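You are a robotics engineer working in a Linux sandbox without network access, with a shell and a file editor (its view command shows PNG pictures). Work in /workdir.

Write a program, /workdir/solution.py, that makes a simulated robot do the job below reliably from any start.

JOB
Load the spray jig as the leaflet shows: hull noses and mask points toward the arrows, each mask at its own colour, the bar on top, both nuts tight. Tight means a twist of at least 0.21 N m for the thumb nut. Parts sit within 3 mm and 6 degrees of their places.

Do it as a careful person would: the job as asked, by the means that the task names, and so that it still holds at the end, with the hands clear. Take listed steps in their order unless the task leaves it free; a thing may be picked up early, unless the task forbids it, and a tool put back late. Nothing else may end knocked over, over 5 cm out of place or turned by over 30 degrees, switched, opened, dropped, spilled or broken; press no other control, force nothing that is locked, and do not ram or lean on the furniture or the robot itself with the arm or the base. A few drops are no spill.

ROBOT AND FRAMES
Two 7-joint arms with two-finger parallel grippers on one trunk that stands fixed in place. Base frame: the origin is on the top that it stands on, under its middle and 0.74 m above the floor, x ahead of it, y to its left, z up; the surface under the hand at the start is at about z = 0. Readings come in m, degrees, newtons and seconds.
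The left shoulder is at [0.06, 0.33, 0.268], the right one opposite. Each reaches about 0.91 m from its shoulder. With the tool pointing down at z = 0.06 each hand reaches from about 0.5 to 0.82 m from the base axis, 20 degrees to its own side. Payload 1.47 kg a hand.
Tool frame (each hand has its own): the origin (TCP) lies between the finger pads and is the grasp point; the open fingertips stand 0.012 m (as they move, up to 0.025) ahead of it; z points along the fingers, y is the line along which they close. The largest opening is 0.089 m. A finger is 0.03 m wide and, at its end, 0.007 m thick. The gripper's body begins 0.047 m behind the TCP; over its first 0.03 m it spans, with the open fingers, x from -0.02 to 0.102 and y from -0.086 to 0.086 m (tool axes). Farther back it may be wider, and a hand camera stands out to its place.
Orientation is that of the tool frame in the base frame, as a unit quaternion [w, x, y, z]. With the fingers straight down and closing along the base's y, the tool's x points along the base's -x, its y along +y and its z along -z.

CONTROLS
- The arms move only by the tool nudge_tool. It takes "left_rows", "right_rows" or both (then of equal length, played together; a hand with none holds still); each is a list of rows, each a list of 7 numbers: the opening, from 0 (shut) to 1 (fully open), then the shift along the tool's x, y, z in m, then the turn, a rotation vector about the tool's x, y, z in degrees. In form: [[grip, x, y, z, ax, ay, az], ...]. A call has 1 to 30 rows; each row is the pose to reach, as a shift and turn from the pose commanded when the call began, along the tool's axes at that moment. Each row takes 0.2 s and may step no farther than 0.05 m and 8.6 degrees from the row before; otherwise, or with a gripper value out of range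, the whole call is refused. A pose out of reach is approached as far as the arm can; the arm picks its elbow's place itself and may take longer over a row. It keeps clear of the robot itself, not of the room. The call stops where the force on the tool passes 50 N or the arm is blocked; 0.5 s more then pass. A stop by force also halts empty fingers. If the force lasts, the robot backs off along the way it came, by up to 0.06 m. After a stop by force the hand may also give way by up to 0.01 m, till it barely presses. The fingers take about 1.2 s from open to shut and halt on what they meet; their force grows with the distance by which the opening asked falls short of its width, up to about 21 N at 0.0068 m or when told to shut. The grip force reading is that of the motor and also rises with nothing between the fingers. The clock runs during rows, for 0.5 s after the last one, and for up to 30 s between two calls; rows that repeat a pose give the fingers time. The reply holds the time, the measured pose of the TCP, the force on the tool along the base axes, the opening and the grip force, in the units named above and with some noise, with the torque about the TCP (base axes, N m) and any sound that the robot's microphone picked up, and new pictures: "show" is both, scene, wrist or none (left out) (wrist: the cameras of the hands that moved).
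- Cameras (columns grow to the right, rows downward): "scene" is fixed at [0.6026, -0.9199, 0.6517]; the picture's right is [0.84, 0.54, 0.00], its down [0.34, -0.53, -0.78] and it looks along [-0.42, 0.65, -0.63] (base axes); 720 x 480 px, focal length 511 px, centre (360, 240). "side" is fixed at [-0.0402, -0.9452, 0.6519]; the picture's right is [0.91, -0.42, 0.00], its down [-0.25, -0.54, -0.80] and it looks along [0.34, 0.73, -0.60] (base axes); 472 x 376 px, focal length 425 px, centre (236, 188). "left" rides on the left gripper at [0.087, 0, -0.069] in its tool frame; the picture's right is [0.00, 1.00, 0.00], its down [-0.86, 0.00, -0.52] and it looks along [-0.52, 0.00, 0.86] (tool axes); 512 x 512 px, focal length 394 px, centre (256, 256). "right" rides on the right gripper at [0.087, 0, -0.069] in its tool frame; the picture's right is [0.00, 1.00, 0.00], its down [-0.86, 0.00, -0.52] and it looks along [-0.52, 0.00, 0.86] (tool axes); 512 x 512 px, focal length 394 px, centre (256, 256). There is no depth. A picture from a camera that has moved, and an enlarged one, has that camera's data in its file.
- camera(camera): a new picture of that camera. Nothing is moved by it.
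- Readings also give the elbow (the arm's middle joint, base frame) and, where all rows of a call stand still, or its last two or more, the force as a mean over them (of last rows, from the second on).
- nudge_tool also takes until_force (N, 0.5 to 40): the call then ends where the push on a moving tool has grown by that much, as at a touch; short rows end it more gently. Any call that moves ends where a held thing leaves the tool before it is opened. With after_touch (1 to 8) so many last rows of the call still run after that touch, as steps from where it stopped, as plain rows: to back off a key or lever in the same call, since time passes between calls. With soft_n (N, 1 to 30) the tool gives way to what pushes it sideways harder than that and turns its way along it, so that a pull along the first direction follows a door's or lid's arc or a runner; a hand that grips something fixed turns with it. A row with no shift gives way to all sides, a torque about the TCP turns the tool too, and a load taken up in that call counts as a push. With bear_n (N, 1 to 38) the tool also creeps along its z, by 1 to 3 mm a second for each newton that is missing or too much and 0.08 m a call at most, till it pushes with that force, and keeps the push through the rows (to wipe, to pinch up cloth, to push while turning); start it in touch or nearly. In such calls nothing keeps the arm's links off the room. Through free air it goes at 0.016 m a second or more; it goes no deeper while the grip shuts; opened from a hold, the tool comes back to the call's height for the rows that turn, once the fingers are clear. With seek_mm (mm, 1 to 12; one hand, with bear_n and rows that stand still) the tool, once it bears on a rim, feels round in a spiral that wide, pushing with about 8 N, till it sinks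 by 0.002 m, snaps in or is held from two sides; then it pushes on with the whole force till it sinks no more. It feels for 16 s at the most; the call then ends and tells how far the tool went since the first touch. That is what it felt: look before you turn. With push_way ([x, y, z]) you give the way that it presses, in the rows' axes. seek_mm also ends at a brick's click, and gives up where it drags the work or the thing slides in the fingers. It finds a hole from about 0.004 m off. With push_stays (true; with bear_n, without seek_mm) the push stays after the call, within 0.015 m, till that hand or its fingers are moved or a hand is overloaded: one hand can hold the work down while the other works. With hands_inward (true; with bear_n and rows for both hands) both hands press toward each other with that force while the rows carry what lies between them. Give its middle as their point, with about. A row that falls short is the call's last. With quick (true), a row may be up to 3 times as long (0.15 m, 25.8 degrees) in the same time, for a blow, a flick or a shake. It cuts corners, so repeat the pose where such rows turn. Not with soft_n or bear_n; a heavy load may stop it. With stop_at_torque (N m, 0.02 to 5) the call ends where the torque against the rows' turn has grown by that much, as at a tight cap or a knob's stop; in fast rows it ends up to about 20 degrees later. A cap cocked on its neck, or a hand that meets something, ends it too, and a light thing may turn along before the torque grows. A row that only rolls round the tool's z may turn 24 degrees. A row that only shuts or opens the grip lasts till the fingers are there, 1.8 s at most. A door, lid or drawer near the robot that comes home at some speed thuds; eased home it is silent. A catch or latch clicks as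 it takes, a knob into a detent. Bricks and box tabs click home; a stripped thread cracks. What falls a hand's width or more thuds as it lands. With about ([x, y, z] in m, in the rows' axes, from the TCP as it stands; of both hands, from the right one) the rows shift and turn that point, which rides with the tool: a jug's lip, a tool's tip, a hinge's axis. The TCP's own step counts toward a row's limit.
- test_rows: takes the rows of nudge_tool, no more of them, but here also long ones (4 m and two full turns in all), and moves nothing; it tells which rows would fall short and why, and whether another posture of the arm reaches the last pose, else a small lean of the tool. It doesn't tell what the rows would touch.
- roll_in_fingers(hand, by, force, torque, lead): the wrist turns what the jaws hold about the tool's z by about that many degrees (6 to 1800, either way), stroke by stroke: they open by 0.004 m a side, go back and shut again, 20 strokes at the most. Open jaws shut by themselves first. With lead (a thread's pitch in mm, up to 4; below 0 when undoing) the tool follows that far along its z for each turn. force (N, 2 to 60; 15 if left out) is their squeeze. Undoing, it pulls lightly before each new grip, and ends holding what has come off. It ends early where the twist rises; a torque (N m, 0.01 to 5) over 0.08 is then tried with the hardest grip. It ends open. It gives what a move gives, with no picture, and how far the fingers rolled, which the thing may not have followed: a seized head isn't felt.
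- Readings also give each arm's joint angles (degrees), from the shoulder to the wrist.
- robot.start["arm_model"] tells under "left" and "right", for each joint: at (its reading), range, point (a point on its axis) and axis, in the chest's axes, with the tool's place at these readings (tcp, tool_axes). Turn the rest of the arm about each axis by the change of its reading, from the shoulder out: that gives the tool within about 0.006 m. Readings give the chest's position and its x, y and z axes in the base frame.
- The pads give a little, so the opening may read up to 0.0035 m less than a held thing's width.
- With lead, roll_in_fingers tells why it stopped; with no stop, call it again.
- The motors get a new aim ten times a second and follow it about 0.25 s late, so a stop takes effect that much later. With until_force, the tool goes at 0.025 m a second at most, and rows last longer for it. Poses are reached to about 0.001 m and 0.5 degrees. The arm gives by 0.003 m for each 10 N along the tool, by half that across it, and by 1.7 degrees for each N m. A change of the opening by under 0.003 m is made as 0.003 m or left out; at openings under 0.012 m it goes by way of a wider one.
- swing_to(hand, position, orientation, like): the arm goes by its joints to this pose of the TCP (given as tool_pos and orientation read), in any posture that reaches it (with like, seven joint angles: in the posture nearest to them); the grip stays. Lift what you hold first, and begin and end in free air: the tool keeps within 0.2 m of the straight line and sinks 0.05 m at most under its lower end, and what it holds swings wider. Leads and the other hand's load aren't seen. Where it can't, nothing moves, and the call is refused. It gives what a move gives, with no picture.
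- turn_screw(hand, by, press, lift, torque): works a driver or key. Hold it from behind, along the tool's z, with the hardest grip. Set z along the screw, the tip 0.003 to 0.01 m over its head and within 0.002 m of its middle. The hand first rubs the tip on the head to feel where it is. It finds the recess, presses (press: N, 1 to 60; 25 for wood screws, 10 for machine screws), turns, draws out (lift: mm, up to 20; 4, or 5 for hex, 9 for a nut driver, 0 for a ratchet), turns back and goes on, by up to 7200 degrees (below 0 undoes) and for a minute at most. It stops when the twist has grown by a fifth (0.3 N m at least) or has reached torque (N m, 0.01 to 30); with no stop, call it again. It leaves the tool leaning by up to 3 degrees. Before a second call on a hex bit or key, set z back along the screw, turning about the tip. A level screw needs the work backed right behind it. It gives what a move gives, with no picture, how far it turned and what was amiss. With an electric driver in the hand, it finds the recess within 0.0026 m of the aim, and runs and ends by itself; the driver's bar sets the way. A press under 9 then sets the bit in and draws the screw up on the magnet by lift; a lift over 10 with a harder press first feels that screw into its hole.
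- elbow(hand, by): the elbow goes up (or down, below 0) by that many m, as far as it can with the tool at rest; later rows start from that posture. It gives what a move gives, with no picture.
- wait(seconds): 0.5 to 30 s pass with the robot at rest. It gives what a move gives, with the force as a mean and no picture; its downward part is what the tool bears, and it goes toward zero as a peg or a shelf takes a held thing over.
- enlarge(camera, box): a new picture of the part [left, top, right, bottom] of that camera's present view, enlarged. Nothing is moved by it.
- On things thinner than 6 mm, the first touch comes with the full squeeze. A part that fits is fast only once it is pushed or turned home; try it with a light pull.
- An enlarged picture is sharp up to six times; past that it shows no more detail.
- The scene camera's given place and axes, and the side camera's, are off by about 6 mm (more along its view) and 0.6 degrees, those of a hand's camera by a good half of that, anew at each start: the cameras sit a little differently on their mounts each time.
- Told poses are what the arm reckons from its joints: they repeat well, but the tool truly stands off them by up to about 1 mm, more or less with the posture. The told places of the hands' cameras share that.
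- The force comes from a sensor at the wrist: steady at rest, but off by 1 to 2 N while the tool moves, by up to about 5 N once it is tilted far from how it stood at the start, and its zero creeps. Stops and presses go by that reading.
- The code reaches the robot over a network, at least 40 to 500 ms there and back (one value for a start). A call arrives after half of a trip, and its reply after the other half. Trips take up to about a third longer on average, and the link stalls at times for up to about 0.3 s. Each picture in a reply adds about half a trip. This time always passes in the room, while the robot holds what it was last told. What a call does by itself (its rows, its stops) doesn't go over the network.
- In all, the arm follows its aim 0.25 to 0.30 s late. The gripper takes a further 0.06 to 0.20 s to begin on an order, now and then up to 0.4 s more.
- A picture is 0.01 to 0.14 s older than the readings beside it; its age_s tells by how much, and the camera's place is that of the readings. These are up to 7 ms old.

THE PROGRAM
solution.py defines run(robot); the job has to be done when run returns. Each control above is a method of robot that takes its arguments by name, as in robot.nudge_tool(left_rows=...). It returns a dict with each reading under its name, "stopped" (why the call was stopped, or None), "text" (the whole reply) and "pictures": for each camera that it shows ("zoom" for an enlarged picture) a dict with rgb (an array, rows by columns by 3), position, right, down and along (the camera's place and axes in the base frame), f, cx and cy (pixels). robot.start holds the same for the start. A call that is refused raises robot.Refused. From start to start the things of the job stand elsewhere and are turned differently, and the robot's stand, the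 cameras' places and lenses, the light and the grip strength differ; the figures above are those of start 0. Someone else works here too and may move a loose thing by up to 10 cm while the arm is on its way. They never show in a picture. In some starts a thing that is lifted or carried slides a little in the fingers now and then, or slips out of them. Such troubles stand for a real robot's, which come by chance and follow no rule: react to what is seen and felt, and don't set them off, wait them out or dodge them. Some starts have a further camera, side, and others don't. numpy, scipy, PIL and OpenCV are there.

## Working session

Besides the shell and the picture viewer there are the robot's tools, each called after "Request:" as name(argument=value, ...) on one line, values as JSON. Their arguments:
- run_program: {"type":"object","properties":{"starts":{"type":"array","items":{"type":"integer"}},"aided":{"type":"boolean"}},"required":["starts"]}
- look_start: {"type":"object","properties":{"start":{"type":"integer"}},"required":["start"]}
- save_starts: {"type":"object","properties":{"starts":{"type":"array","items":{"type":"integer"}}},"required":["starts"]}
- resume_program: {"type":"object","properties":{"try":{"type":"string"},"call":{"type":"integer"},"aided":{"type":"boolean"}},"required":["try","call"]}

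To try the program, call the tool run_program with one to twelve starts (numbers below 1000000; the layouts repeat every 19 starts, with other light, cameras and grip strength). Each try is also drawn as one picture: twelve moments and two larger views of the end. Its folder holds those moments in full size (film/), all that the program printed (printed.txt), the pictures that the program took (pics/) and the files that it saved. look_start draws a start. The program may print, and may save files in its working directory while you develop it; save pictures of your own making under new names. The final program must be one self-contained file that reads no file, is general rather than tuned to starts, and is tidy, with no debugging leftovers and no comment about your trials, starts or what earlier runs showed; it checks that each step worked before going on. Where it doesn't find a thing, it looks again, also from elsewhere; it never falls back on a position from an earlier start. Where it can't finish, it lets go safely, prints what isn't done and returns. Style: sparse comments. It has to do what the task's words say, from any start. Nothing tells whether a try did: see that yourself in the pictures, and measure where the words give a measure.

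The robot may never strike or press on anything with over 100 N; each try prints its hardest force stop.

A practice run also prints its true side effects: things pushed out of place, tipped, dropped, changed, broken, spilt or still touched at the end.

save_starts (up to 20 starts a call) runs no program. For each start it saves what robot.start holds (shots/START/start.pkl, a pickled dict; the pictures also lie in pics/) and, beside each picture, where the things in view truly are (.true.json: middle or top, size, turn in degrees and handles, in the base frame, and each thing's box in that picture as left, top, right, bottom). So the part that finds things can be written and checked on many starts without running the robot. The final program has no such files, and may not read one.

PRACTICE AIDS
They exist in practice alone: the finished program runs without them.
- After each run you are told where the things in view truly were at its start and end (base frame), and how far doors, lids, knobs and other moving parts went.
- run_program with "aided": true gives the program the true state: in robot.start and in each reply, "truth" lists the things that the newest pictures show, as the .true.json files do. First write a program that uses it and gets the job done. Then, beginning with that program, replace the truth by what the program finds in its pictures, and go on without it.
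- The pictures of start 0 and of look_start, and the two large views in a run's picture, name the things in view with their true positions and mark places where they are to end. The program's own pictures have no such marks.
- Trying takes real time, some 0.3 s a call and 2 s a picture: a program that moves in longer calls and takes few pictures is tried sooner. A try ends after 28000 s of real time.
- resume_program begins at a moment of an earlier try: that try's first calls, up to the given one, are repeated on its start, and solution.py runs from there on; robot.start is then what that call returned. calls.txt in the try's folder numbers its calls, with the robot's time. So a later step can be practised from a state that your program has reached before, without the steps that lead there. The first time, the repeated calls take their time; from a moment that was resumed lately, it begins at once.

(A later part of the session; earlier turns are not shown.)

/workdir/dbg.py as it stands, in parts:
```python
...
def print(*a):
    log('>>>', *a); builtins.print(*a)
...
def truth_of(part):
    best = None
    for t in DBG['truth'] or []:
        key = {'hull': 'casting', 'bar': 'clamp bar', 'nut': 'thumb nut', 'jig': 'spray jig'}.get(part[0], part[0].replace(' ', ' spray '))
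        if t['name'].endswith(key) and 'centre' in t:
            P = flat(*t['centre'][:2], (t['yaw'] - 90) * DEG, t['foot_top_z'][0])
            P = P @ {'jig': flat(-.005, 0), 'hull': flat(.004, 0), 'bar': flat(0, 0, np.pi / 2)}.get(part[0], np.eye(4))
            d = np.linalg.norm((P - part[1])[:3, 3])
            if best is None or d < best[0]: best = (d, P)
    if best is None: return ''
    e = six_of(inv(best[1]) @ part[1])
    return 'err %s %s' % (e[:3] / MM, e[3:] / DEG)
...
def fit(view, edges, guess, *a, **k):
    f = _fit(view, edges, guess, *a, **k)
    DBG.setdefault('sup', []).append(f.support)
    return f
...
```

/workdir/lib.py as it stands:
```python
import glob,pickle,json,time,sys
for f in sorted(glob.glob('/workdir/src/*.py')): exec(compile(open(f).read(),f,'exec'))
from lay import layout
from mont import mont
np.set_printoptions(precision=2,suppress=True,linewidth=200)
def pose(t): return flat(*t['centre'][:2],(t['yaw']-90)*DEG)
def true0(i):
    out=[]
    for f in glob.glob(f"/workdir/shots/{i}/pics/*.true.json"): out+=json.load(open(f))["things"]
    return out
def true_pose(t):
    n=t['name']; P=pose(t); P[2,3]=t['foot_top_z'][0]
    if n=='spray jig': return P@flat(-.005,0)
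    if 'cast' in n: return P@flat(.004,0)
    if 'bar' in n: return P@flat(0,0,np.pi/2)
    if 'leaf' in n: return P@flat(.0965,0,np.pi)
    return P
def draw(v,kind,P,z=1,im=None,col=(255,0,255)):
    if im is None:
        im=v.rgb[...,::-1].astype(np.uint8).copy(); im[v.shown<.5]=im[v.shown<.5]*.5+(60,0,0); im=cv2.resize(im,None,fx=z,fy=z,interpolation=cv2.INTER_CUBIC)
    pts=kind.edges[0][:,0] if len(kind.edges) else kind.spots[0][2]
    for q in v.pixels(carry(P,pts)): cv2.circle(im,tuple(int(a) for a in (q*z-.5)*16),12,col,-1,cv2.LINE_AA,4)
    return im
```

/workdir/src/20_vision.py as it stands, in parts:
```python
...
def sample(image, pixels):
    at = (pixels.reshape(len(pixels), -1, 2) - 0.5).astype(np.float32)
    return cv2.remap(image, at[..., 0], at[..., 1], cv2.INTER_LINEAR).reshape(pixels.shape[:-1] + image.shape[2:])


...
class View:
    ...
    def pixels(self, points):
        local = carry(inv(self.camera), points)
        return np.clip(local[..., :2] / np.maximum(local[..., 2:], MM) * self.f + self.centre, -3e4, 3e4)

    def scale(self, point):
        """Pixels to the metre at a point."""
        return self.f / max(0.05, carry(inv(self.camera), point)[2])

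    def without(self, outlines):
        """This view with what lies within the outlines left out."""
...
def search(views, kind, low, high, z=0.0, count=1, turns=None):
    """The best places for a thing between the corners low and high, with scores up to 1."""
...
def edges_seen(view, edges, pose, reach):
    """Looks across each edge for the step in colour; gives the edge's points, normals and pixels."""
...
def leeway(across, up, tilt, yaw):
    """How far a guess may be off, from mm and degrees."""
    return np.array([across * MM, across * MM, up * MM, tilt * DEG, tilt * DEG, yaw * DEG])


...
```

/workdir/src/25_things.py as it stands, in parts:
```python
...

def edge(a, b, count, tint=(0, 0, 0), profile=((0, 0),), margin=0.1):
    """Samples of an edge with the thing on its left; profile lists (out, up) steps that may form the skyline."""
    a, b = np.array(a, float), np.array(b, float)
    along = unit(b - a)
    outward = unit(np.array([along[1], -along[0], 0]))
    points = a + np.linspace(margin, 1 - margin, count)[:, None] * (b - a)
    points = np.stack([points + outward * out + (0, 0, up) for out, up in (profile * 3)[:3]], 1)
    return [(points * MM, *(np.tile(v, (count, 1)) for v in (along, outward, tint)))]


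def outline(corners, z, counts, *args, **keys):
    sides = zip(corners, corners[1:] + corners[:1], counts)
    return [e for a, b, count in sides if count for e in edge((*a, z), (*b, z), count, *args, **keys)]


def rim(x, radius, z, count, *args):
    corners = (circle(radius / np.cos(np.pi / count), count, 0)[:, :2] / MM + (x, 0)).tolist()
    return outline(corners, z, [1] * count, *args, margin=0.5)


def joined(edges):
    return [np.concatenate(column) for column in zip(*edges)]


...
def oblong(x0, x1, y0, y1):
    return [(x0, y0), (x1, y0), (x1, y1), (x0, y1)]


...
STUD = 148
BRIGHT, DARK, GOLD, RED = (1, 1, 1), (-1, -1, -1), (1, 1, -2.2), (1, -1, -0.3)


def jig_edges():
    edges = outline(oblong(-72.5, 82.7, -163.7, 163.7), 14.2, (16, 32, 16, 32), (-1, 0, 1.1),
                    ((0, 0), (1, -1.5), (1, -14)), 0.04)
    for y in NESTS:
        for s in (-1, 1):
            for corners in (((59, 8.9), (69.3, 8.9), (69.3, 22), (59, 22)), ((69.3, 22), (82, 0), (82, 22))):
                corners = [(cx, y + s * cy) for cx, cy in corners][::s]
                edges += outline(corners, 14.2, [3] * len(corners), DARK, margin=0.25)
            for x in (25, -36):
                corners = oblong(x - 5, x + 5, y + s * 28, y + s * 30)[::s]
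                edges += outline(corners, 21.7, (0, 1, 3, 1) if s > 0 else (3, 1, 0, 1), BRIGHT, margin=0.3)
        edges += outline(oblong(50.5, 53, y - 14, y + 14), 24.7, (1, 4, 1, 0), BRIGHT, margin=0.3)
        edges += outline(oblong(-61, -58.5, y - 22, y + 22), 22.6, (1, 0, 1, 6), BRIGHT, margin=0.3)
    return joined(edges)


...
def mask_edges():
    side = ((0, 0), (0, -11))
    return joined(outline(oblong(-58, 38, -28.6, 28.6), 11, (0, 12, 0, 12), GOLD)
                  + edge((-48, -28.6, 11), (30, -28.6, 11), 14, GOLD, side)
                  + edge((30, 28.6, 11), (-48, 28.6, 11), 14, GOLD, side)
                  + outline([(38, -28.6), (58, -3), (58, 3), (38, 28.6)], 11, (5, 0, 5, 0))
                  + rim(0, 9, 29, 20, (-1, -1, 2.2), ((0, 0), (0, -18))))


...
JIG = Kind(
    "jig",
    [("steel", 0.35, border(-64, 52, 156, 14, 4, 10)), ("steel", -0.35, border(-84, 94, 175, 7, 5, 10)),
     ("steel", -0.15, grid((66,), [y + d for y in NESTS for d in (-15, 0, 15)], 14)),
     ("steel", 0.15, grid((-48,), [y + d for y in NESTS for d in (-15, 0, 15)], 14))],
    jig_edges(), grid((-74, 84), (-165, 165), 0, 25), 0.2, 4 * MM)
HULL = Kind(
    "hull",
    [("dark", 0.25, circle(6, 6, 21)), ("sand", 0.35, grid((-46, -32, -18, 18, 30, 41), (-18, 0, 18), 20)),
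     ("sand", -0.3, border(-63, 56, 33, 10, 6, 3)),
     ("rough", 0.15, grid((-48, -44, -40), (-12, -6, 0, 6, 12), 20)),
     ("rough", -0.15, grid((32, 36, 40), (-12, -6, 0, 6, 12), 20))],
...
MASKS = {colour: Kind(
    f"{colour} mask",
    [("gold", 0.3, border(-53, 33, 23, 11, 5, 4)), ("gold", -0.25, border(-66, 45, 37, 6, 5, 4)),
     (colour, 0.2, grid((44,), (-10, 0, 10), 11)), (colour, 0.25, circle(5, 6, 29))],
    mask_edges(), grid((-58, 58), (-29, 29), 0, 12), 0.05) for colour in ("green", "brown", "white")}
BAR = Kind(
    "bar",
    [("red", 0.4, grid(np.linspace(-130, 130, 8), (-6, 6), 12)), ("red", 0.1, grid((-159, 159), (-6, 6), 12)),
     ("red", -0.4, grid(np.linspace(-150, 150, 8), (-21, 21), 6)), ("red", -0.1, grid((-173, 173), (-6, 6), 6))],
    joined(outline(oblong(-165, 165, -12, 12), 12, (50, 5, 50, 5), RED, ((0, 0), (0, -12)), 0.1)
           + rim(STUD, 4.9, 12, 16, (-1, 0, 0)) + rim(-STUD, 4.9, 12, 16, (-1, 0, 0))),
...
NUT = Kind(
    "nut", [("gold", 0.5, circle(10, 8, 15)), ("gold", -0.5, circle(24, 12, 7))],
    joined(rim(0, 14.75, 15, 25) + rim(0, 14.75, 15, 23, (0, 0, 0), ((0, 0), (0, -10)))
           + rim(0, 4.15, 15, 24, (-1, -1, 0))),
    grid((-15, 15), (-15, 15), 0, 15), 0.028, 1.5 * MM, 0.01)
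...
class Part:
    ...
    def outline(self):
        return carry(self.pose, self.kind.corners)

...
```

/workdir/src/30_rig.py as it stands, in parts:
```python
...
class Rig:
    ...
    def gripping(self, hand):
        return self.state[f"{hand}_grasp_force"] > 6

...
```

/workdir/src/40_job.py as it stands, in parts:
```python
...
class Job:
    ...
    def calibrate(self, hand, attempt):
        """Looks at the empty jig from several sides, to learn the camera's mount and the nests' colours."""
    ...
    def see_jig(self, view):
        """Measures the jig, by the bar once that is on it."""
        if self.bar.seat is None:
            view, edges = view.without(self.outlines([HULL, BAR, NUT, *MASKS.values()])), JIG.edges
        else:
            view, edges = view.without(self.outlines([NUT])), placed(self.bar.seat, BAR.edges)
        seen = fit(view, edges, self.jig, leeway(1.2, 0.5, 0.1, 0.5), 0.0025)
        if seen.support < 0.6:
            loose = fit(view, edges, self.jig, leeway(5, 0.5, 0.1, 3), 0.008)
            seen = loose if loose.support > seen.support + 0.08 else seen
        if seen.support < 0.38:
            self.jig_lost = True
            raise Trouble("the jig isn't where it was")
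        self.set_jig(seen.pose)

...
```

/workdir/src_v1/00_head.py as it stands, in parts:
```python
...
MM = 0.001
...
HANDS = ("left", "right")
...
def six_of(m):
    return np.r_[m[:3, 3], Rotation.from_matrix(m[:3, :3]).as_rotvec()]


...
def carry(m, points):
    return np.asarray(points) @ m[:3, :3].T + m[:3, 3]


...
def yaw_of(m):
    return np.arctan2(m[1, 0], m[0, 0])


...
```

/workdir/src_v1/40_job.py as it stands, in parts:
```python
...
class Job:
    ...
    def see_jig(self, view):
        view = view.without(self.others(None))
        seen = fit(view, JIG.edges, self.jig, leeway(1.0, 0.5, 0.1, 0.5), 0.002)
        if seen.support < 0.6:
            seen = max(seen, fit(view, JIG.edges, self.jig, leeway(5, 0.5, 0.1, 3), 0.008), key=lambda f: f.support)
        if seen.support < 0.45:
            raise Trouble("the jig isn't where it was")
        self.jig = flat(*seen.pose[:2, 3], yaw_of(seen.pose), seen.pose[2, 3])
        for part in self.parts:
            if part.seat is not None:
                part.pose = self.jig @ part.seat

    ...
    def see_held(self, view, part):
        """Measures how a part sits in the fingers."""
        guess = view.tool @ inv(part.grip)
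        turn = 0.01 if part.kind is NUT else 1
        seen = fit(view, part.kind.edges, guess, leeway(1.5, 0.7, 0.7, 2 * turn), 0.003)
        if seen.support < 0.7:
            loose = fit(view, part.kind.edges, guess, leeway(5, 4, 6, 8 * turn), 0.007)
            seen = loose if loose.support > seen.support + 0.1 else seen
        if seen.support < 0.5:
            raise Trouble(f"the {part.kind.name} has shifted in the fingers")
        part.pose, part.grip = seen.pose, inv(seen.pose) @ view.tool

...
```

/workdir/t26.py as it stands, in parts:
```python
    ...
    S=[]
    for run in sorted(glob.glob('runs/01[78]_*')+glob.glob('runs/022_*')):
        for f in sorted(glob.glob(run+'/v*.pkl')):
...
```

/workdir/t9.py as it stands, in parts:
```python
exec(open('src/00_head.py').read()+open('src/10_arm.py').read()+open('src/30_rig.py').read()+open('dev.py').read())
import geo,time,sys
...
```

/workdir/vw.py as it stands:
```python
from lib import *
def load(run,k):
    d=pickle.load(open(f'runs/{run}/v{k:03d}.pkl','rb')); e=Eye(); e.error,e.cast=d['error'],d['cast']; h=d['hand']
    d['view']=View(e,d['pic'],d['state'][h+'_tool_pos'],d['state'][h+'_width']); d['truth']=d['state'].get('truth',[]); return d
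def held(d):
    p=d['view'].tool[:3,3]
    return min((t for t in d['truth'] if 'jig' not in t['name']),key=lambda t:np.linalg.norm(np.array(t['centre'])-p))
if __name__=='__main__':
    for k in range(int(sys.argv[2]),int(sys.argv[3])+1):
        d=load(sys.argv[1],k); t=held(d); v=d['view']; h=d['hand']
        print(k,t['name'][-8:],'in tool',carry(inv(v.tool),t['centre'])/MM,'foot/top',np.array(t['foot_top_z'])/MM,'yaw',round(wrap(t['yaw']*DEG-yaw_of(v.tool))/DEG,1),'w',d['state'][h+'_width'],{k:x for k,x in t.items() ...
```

View /workdir/v/a.png

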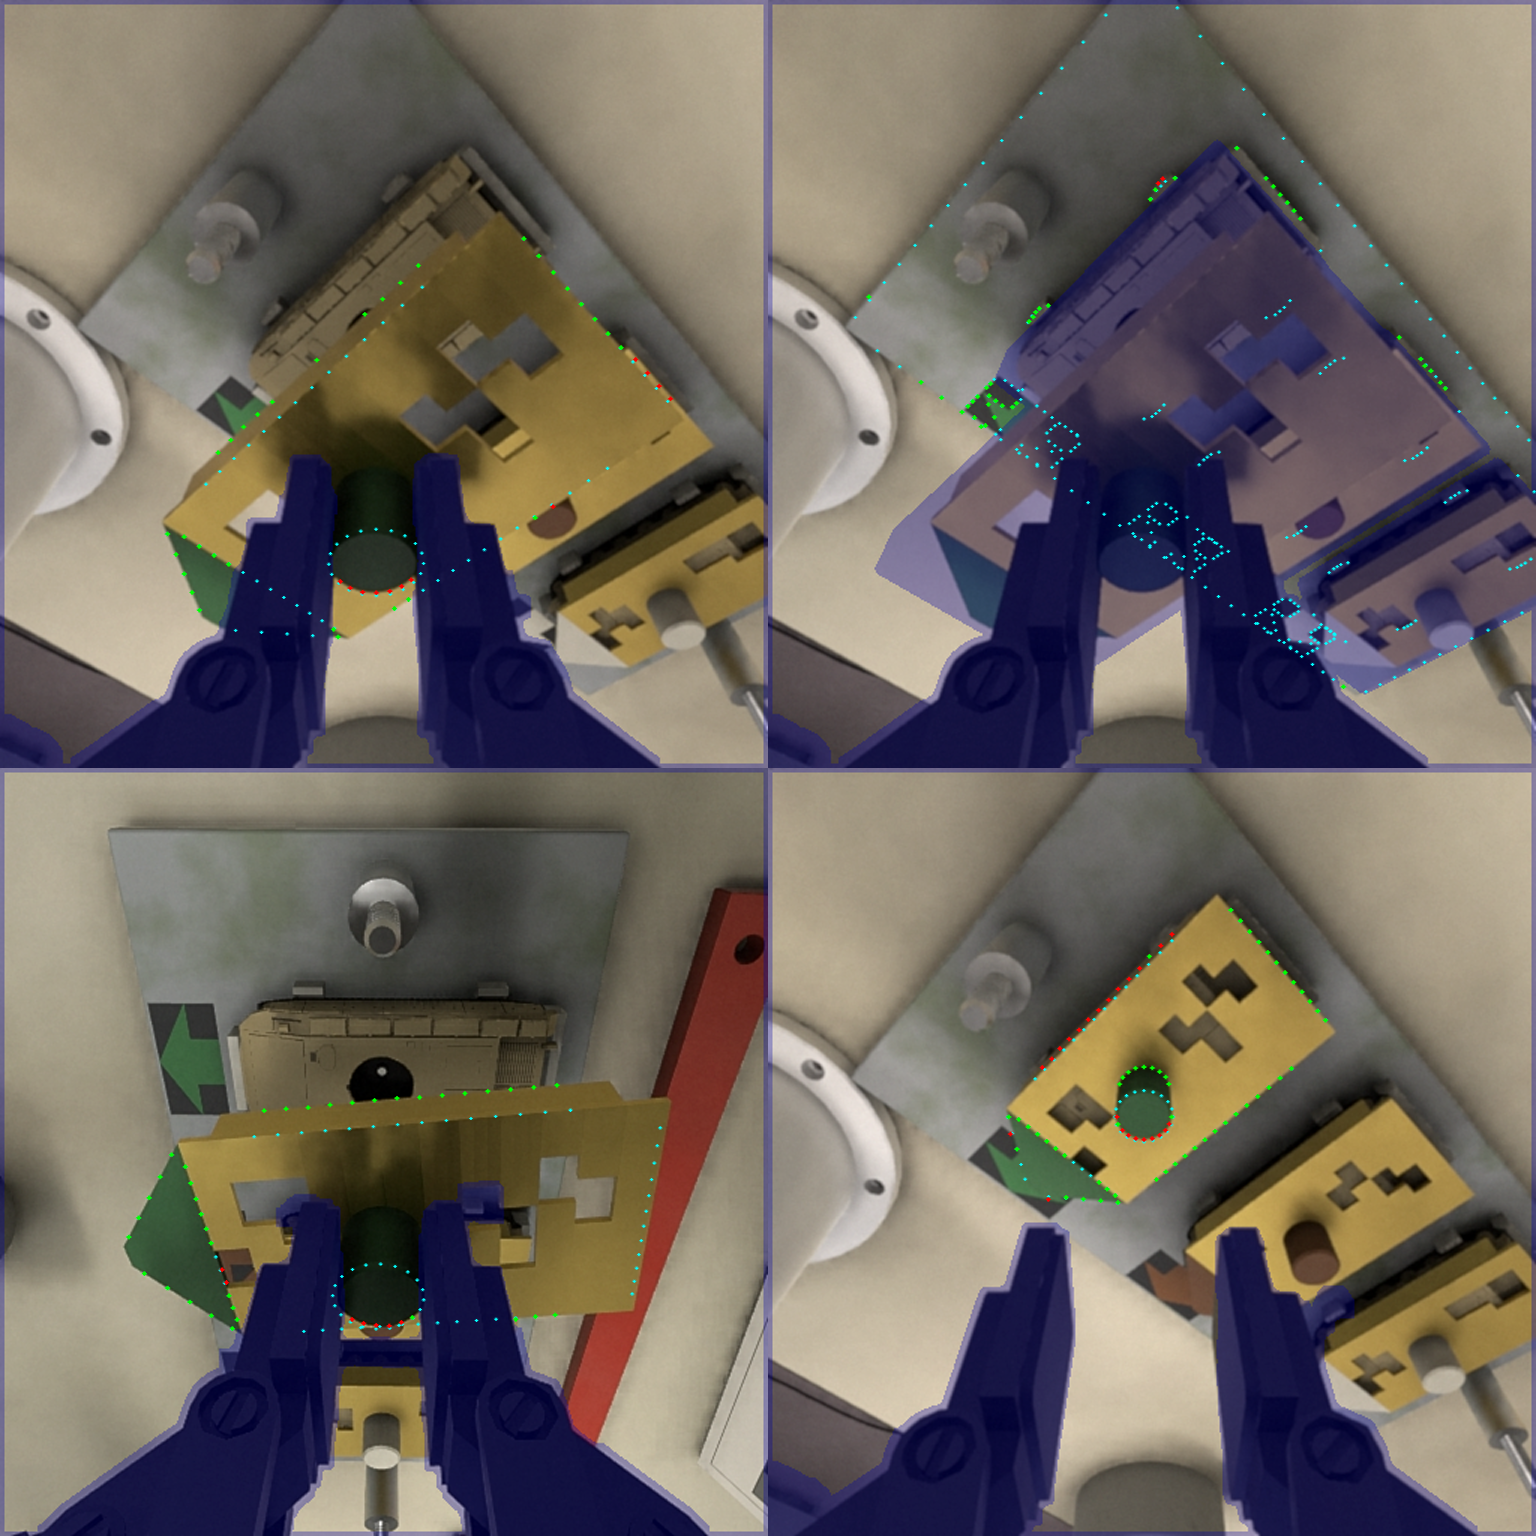

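```bash
cd /workdir && cat > t28.py <<'EOF'
from vw import *
import os
KIND={'g':HULL,'k':MASKS['green'],'r':BAR,'t':NUT}
def cases():
    out=[]
    for run in sorted(glob.glob('runs/018_*')+glob.glob('runs/022_*')):
        for f in sorted(glob.glob(run+'/v*.pkl'))[14:]:
            k=int(f[-7:-4]); d=pickle.load(open(f,'rb')); h=d['hand']; st=d['state']; p=np.array(st[h+'_tool_pos'])
            if p[2]>.25: continue
            ts=[t for t in st.get('truth',[]) if 'jig' not in t['name'] and 'jar' not in t['name']]
            t=min(ts,key=lambda t:np.linalg.norm((np.array(t['centre'])-p)*(1,1,.3)))
            mode='held' if st[h+'_grasp_force']>10 else 'table' if t['centre'][2]<.02 else 'seat'
            over=np.linalg.norm(p[:2]-d['jig'][:2,3])<.11 and not any('bar' in u['name'] and u['centre'][2]>.05 and abs(u['centre'][2]-.063)<.002 for u in ts)
            out.append((run[5:],k,t['name'][-1],mode,over,t,ts))
    return out
if not os.path.exists('/tmp/cases.pkl'): pickle.dump(cases(),open('/tmp/cases.pkl','wb'))
C=pickle.load(open('/tmp/cases.pkl','rb'))
def views(kind,step=1):
    for r,k,n,mode,over,t,ts in [c for c in C if (c[4] if kind=='j' else c[2]==kind)][::step]:
        d=load(r,k); v=d['view']
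        if kind=='j':
            J=true_pose([u for u in d['truth'] if u['name']=='spray jig'][0])
            yield (r,k,mode),v.without([carry(true_pose(u),KIND[u['name'][-1]].corners) for u in ts]),J,leeway(1.2,.5,.1,.5)
        else:
            P=true_pose(t)
            if mode=='held': P[2,3]=t['centre'][2]-t['size'][2]/2
            yield (r,k,mode),v,P,leeway(2,2,2.5,2) if mode=='held' else leeway(2,.7,.3,2)
def residuals(v,e,P):
    """per sample: signed miss in mm (nan if not clear), shown"""
    idx=np.arange(len(e[0])); tag=[e[0],e[1],e[2],e[3]]
    pts,n,found,sh=edges_seen(v,e,P,2.5); m=np.full(len(idx),np.nan)
    if len(pts):
        i=[np.abs(e[0]-p).sum(2).min(1).argmin() for p in pts]
        m[i]=((found-v.pixels(carry(P,pts)))*n).sum(1)/np.array([v.scale(q) for q in carry(P,pts)])/MM
    return m,sample(v.shown,v.pixels(carry(P,e[0][:,0])))>.9
def report(V,e,groups=None):
    R=[];S=[];sup=[];err=[]
    for key,v,P,fr in V:
        f=fit(v,e,P,fr,.003); m,s=residuals(v,e,f.pose); R.append(m);S.append(s);sup.append(f.support);err.append(np.linalg.norm((f.pose-P)[:2,3])/MM)
    R=np.array(R);S=np.array(S); print('support',np.percentile(sup,(0,5,20,50)),'err',np.percentile(err,(50,95,100)),'worst',[V[i][0] for i in np.argsort(sup)[:3]])
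    a=0
    for name,n in groups or ():
        r=R[:,a:a+n]; s=S[:,a:a+n]; a+=n
        print('   %-10s clear %.2f  median %+.2f  mad %.2f'%(name,np.isfinite(r).sum()/max(1,s.sum()),np.nanmedian(r),np.nanmedian(np.abs(r-np.nanmedian(r)))))
if __name__=='__main__':
    V=list(views('k',2)); print(len(V))
    report(V,MASKS['green'].edges,[('front',12),('rear',12),('side-',14),('side+',14),('tip',10),('knob',20)])
    for z,r in((29,9),(28,9),(29,8.7),(29,9.3),(30,9)):
        e=joined(outline(oblong(-58, 38, -28.6, 28.6), 11, (0, 12, 0, 12), GOLD)+ edge((-48, -28.6, 11), (30, -28.6, 11), 14, GOLD, ((0,0),(0,-11)))+ edge((30, 28.6, 11), (-48, 28.6, 11), 14, GOLD, ((0,0),(0,-11)))+ outline([(38, -28.6), (58, -3), (58, 3), (38, 28.6)], 11, (5, 0, 5, 0))+ rim(0, r, z, 20, (-1, -1, 2.2), ((0, 0), (0, 11-z))))
        print(z,r,end=' '); report(V,e)
EOF
export OMP_NUM_THREADS=1 OPENBLAS_NUM_THREADS=1; python3 t28.py
```

```text
117
support [0.51 0.71 0.79 0.87] err [0.54 1.28 1.74] worst [('022_start66', 48, 'held'), ('022_start59', 58, 'held'), ('022_start59', 60, 'seat')]
   front      clear 0.80  median +0.01  mad 0.06
   rear       clear 0.97  median +0.01  mad 0.03
   side-      clear 0.99  median -0.05  mad 0.05
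   side+      clear 0.98  median -0.06  mad 0.05
   tip        clear 0.99  median +0.02  mad 0.07
   knob       clear 0.85  median -0.28  mad 0.24
29 9 support [0.51 0.71 0.79 0.87] err [0.54 1.28 1.74] worst [('022_start66', 48, 'held'), ('022_start59', 58, 'held'), ('022_start59', 60, 'seat')]
28 9 support [0.62 0.72 0.83 0.93] err [0.53 1.27 1.61] worst [('022_start59', 58, 'held'), ('018_start40', 35, 'held'), ('022_start66', 48, 'held')]
29 8.7 support [0.56 0.7  0.81 0.91] err [0.56 1.28 1.89] worst [('022_start59', 58, 'held'), ('022_start66', 48, 'held'), ('022_start65', 48, 'held')]
29 9.3 support [0.51 0.7  0.77 0.83] err [0.54 1.3  1.85] worst [('022_start59', 58, 'held'), ('022_start66', 48, 'held'), ('022_start59', 60, 'seat')]
30 9 support [0.52 0.71 0.79 0.83] err [0.52 1.27 1.9 ] worst [('022_start59', 58, 'held'), ('018_start40', 35, 'held'), ('022_start66', 48, 'held')]
```

```bash
cd /workdir && cat > t29.py <<'EOF'
from t28 import *
Z=(0,0,0)
def mk(t1,t2,t3,z=28.3,r=8.85):
    side=((0,0),(0,-11))
    return joined(outline(oblong(-58, 38, -28.6, 28.6), 11, (0, 12, 0, 0), t1)+outline(oblong(-58, 38, -28.6, 28.6), 11, (0, 0, 0, 12), t2)+ edge((-48, -28.6, 11), (30, -28.6, 11), 14, t2, side)+ edge((30, 28.6, 11), (-48, 28.6, 11), 14, t2, side)+ outline([(38, -28.6), (58, -3), (58, 3), (38, 28.6)], 11, (5, 0, 5, 0))+ rim(0, r, z, 20, t3, ((0, 0), (0, 11-z))))
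G=[('front',12),('rear',12),('side-',14),('side+',14),('tip',10),('knob',20)]
if sys.argv[1]=='k':
    V=list(views('k',2))
    for name,e in dict(a=mk(GOLD,GOLD,(-1,-1,2.2)),z=mk(Z,Z,Z),z28=mk(Z,Z,Z,28,9),z29=mk(Z,Z,Z,29,9),zg=mk(Z,GOLD,Z)).items(): print(name,end=' '); report(V,e,G if name in 'az' else None)
else:
    V=list(views('j',2)); print(len(V))
    e=JIG.edges; report(V,e,[('outline',96),('rest',len(e[0])-96)])
    t=e[3].copy(); t[:96]=0; report(V,e[:3]+[t],[('outline',96),('rest',len(e[0])-96)])
    V=list(views('g',2)); report(V,HULL.edges,[('ring',32),('s-',16),('s+',16),('nose',6)])
    V=list(views('r',1)); report(V,BAR.edges,[('a',50),('e',5),('b',50),('e',5),('holes',32)])
EOF
export OMP_NUM_THREADS=1 OPENBLAS_NUM_THREADS=1; python3 t29.py k > o0.txt & python3 t29.py j > o1.txt; wait; cat o0.txt o1.txt
```

```text
a support [0.59 0.72 0.82 0.93] err [0.54 1.27 1.63] worst [('022_start59', 58, 'held'), ('022_start66', 48, 'held'), ('022_start65', 48, 'held')]
   front      clear 0.80  median +0.01  mad 0.06
   rear       clear 0.97  median +0.01  mad 0.03
   side-      clear 0.99  median -0.05  mad 0.06
   side+      clear 0.98  median -0.05  mad 0.05
   tip        clear 0.99  median +0.02  mad 0.06
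   knob       clear 0.86  median -0.04  mad 0.11
z support [0.57 0.87 0.94 0.98] err [0.56 1.22 1.65] worst [('018_start40', 35, 'held'), ('018_start45', 59, 'held'), ('022_start66', 36, 'held')]
   front      clear 0.99  median +0.00  mad 0.06
   rear       clear 1.00  median +0.01  mad 0.03
   side-      clear 1.00  median -0.04  mad 0.05
   side+      clear 1.00  median -0.04  mad 0.04
   tip        clear 0.99  median +0.02  mad 0.06
   knob       clear 1.01  median -0.01  mad 0.07
z28 support [0.61 0.87 0.94 0.99] err [0.54 1.23 1.63] worst [('018_start40', 35, 'held'), ('018_start45', 59, 'held'), ('022_start66', 36, 'held')]
z29 support [0.5  0.82 0.88 0.91] err [0.54 1.23 1.61] worst [('018_start40', 35, 'held'), ('018_start41', 36, 'held'), ('018_start45', 59, 'held')]
zg support [0.77 0.83 0.94 0.99] err [0.55 1.3  1.7 ] worst [('022_start59', 58, 'held'), ('022_start59', 50, 'held'), ('022_start59', 60, 'seat')]
134
support [0.   0.43 0.66 0.82] err [0.56 1.48 2.21] worst [('018_start45', 69, 'table'), ('018_start47', 19, 'table'), ('018_start47', 21, 'table')]
   outline    clear 0.57  median +0.07  mad 0.12
   rest       clear 0.93  median -0.05  mad 0.06
support [0.17 0.76 0.82 0.89] err [0.54 1.48 2.59] worst [('018_start47', 19, 'table'), ('018_start47', 23, 'table'), ('018_start47', 21, 'table')]
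   outline    clear 0.96  median +0.01  mad 0.24
   rest       clear 0.93  median -0.06  mad 0.07
support [0.71 0.77 0.81 0.88] err [0.51 1.46 1.82] worst [('018_start42', 22, 'table'), ('018_start45', 38, 'table'), ('018_start46', 21, 'table')]
   ring       clear 1.00  median +0.04  mad 0.08
   s-         clear 1.00  median -0.04  mad 0.13
   s+         clear 1.00  median -0.07  mad 0.16
   nose       clear 0.99  median +0.01  mad 0.14
support [0.   0.   0.85 0.9 ] err [0.46 1.62 3.11] worst [('018_start47', 20, 'table'), ('018_start47', 24, 'table'), ('018_start47', 16, 'table')]
   a          clear 0.90  median -0.02  mad 0.04
   e          clear 0.88  median -0.15  mad 0.12
   b          clear 0.92  median -0.02  mad 0.04
   e          clear 0.89  median -0.11  mad 0.16
   holes      clear 0.91  median -0.15  mad 0.20
```

```bash
cd /workdir && cat > t30.py <<'EOF'
from vw import *
e0=JIG.edges; t=e0[3].copy(); t[:96]=0; e1=e0[:3]+[t]; t=e0[3].copy(); t[:96:2]=0; e2=e0[:3]+[t]
runs=sorted(glob.glob('runs/018_*')+glob.glob('runs/022_*'))[int(sys.argv[1])::2]
for run in runs:
    run=run[5:]; D=[load(run,k) for k in range(5,15)]
    for h in HANDS:
        ds=[d for d in D if d['hand']==h and np.allclose(d['error'],np.eye(4))]
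        if len(ds)<3: continue
        J=true_pose([u for u in ds[0]['truth'] if u['name']=='spray jig'][0]); s=f'{run} {h[0]}{len(ds)} '
        V=[d['view'] for d in ds]; eye=V[0].eye
        for v in V: v.eye=eye
        j=ds[0]['jig']; m,y=j[:2,3],yaw_of(j)
        pl=[search([v],JIG,m-.022,m+.022,turns=(y-.08,y+.08))[0][1] for v in V]
        for e in(e0,e1):
            eye.error=np.eye(4); JIG.edges=e
            try:
                P=calibrate(V,JIG,pl); s+=f'| {(P-J)[:2,3]/MM} {six_of(eye.error)[:3]/MM} {min(fit(v,e,P,leeway(1,.5,.1,.3)).support for v in V):.2f}'
            except Trouble as x: s+='| FAIL '
        print(s,flush=True)
EOF
export OMP_NUM_THREADS=1 OPENBLAS_NUM_THREADS=1; python3 t30.py 0 > o0.txt & python3 t30.py 1 > o1.txt; wait; cat o0.txt o1.txt
```

```text
018_start38 l5 | [-0.06 -0.28] [ 3.29 -1.23 -1.08] 0.86| [-0.05 -0.28] [ 3.41 -1.19 -1.18] 0.84
018_start38 r5 | [ 0.34 -0.18] [-1.73  3.55  0.98] 0.91| [ 0.34 -0.16] [-1.84  3.83  0.89] 0.87
018_start41 l5 | [-0.18  0.2 ] [ 1.13 -3.06  2.64] 0.95| [-0.19  0.2 ] [ 1.21 -2.91  2.56] 0.94
018_start41 r5 | [-0.14  0.07] [-3.14  0.42  4.76] 0.87| [-0.11  0.08] [-3.04  0.39  4.71] 0.88
018_start43 l5 | [-0.19 -0.01] [-0.95 -1.97 -3.86] 0.83| [-0.11 -0.01] [-0.79 -1.94 -3.93] 0.84
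018_start43 r5 | [-0.89  0.52] [ 2.23  1.33 -3.42] 0.94| [-0.9   0.52] [ 2.13  1.44 -3.51] 0.91
018_start45 l5 | [-0.12  0.51] [-1.18  1.17  5.15] 0.91| [-0.12  0.52] [-1.36  1.16  5.02] 0.88
018_start45 r5 | [-1.18  0.88] [ 1.58  2.09 -3.22] 0.89| [-1.15  0.88] [ 1.26  2.02 -3.34] 0.90
018_start47 l5 | [0.06 0.26] [-0.7  -0.11 -1.55] 0.91| [0.04 0.25] [-0.79 -0.1  -1.66] 0.91
018_start47 r5 | [0.05 0.71] [ 4.78 -0.99 11.44] 0.92| [0.03 0.72] [ 4.76 -0.9  11.31] 0.89
022_start59 l5 | [-0.02  0.6 ] [-1.9   1.47 -2.52] 0.92| [-0.05  0.6 ] [-1.91  1.72 -2.62] 0.89
022_start59 r5 | [-0.09  0.34] [ 1.75 -0.89  1.41] 0.89| [-0.08  0.37] [ 1.69 -0.57  1.22] 0.90
022_start66 l5 | [ 0.13 -0.12] [ 1.54 -0.79 -1.12] 0.90| [ 0.12 -0.12] [ 1.51 -0.78 -1.23] 0.86
022_start66 r5 | [-0.2   0.57] [ 1.09  2.41 -0.06] 0.89| [-0.21  0.58] [ 1.05  2.48 -0.18] 0.91
018_start40 l5 | [-0.64  1.72] [-0.09  0.84 -3.39] 0.97| [-0.69  1.72] [-0.13  1.12 -3.52] 0.92
018_start40 r5 | [ 0.9  -0.21] [0.09 0.24 0.41] 0.88| [ 0.89 -0.21] [-0.    0.25  0.28] 0.88
018_start42 l5 | [-0.3  -0.18] [ 0.93  2.8  -1.45] 0.93| [-0.32 -0.18] [ 1.06  2.96 -1.53] 0.90
018_start42 r5 | [-0.04 -0.24] [-0.59  0.86  0.86] 0.84| [-0.01 -0.22] [-0.73  0.71  0.72] 0.88
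018_start44 l5 | [-0.95  0.04] [ 4.21 -1.07  1.67] 0.93| [-0.95  0.03] [ 4.16 -0.99  1.6 ] 0.92
018_start44 r5 | [-0.2   0.07] [ 2.48 -1.3   1.34] 0.87| [-0.19  0.07] [ 2.33 -1.31  1.26] 0.88
018_start46 l5 | [-0.45  0.18] [ 0.14 -0.32 -0.58] 0.87| [-0.41  0.18] [ 0.15 -0.32 -0.63] 0.91
018_start46 r5 | [0.33 0.53] [ 1.46 -0.59  3.2 ] 0.89| [0.33 0.54] [ 1.47 -0.46  3.09] 0.89
018_start48 l5 | [-0.38  0.14] [-3.44 -3.03  8.42] 0.91| [-0.38  0.14] [-3.47 -3.    8.31] 0.89
018_start48 r5 | [-0.04  0.3 ] [-0.04 -2.21 -0.21] 0.91| [-0.04  0.29] [ 0.02 -2.33 -0.34] 0.91
022_start65 l5 | [0.44 0.43] [-0.08 -1.17 -1.95] 0.93| [0.45 0.43] [-0.19 -1.08 -2.01] 0.92
022_start65 r5 | [0.33 0.09] [ 1.29 -0.54  0.28] 0.85| [0.38 0.1 ] [ 1.26 -0.59  0.2 ] 0.88
```

```bash
cd /workdir && cat > ed.py <<'EOF'
def sub(path,a,b,n=1):
    s=open(path).read(); assert s.count(a)==n,(path,a,s.count(a)); open(path,'w').write(s.replace(a,b))
A,V,T,O,R,J=('src/10_arm.py','src/20_vision.py','src/25_things.py','src/28_room.py','src/30_rig.py','src/40_job.py')
EOF
python3 - <<'EOF'
from ed import *
sub(T,"""14.2, (16, 32, 16, 32), (-1, 0, 1.1),
                    ((0, 0), (1, -1.5), (1, -14)), 0.04)""","""14.2, (16, 32, 16, 32), CHANGE,
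                    ((0, 0), (1, -1.5), (1, -14)), 0.04)""")
sub(T,"BRIGHT, DARK, GOLD, RED = (1, 1, 1), (-1, -1, -1), (1, 1, -2.2), (1, -1, -0.3)\n","")
sub(T,"def edge(a, b, count, tint=(0, 0, 0),","""# Steps in colour from outside an edge to inside it; CHANGE stands for any step.
CHANGE, BRIGHT, DARK, GOLD, RED = (0, 0, 0), (1, 1, 1), (-1, -1, -1), (1, 1, -2.2), (1, -1, -0.3)


def edge(a, b, count, tint=CHANGE,""")
sub(T,"""    return joined(outline(oblong(-58, 38, -28.6, 28.6), 11, (0, 12, 0, 12), GOLD)
""","""    return joined(edge((-58, 28.6, 11), (-58, -28.6, 11), 12, GOLD) + edge((38, -28.6, 11), (38, 28.6, 11), 12)
""")
sub(T,"rim(0, 9, 29, 20, (-1, -1, 2.2), ((0, 0), (0, -18))))","rim(0, 8.85, 28.3, 20, CHANGE, ((0, 0), (0, -17.3))))")
sub(T,"23, (0, 0, 0), ((0, 0)","23, CHANGE, ((0, 0)")
sub(J,"""        if seen.support < 0.6:
            loose = fit(view, edges, self.jig""","""        if seen.support < 0.7:
            loose = fit(view, edges, self.jig""")
sub(J,"if seen.support < 0.38:","if seen.support < 0.45:")
EOF
./build.sh
```

```text
1748 solution.py
```

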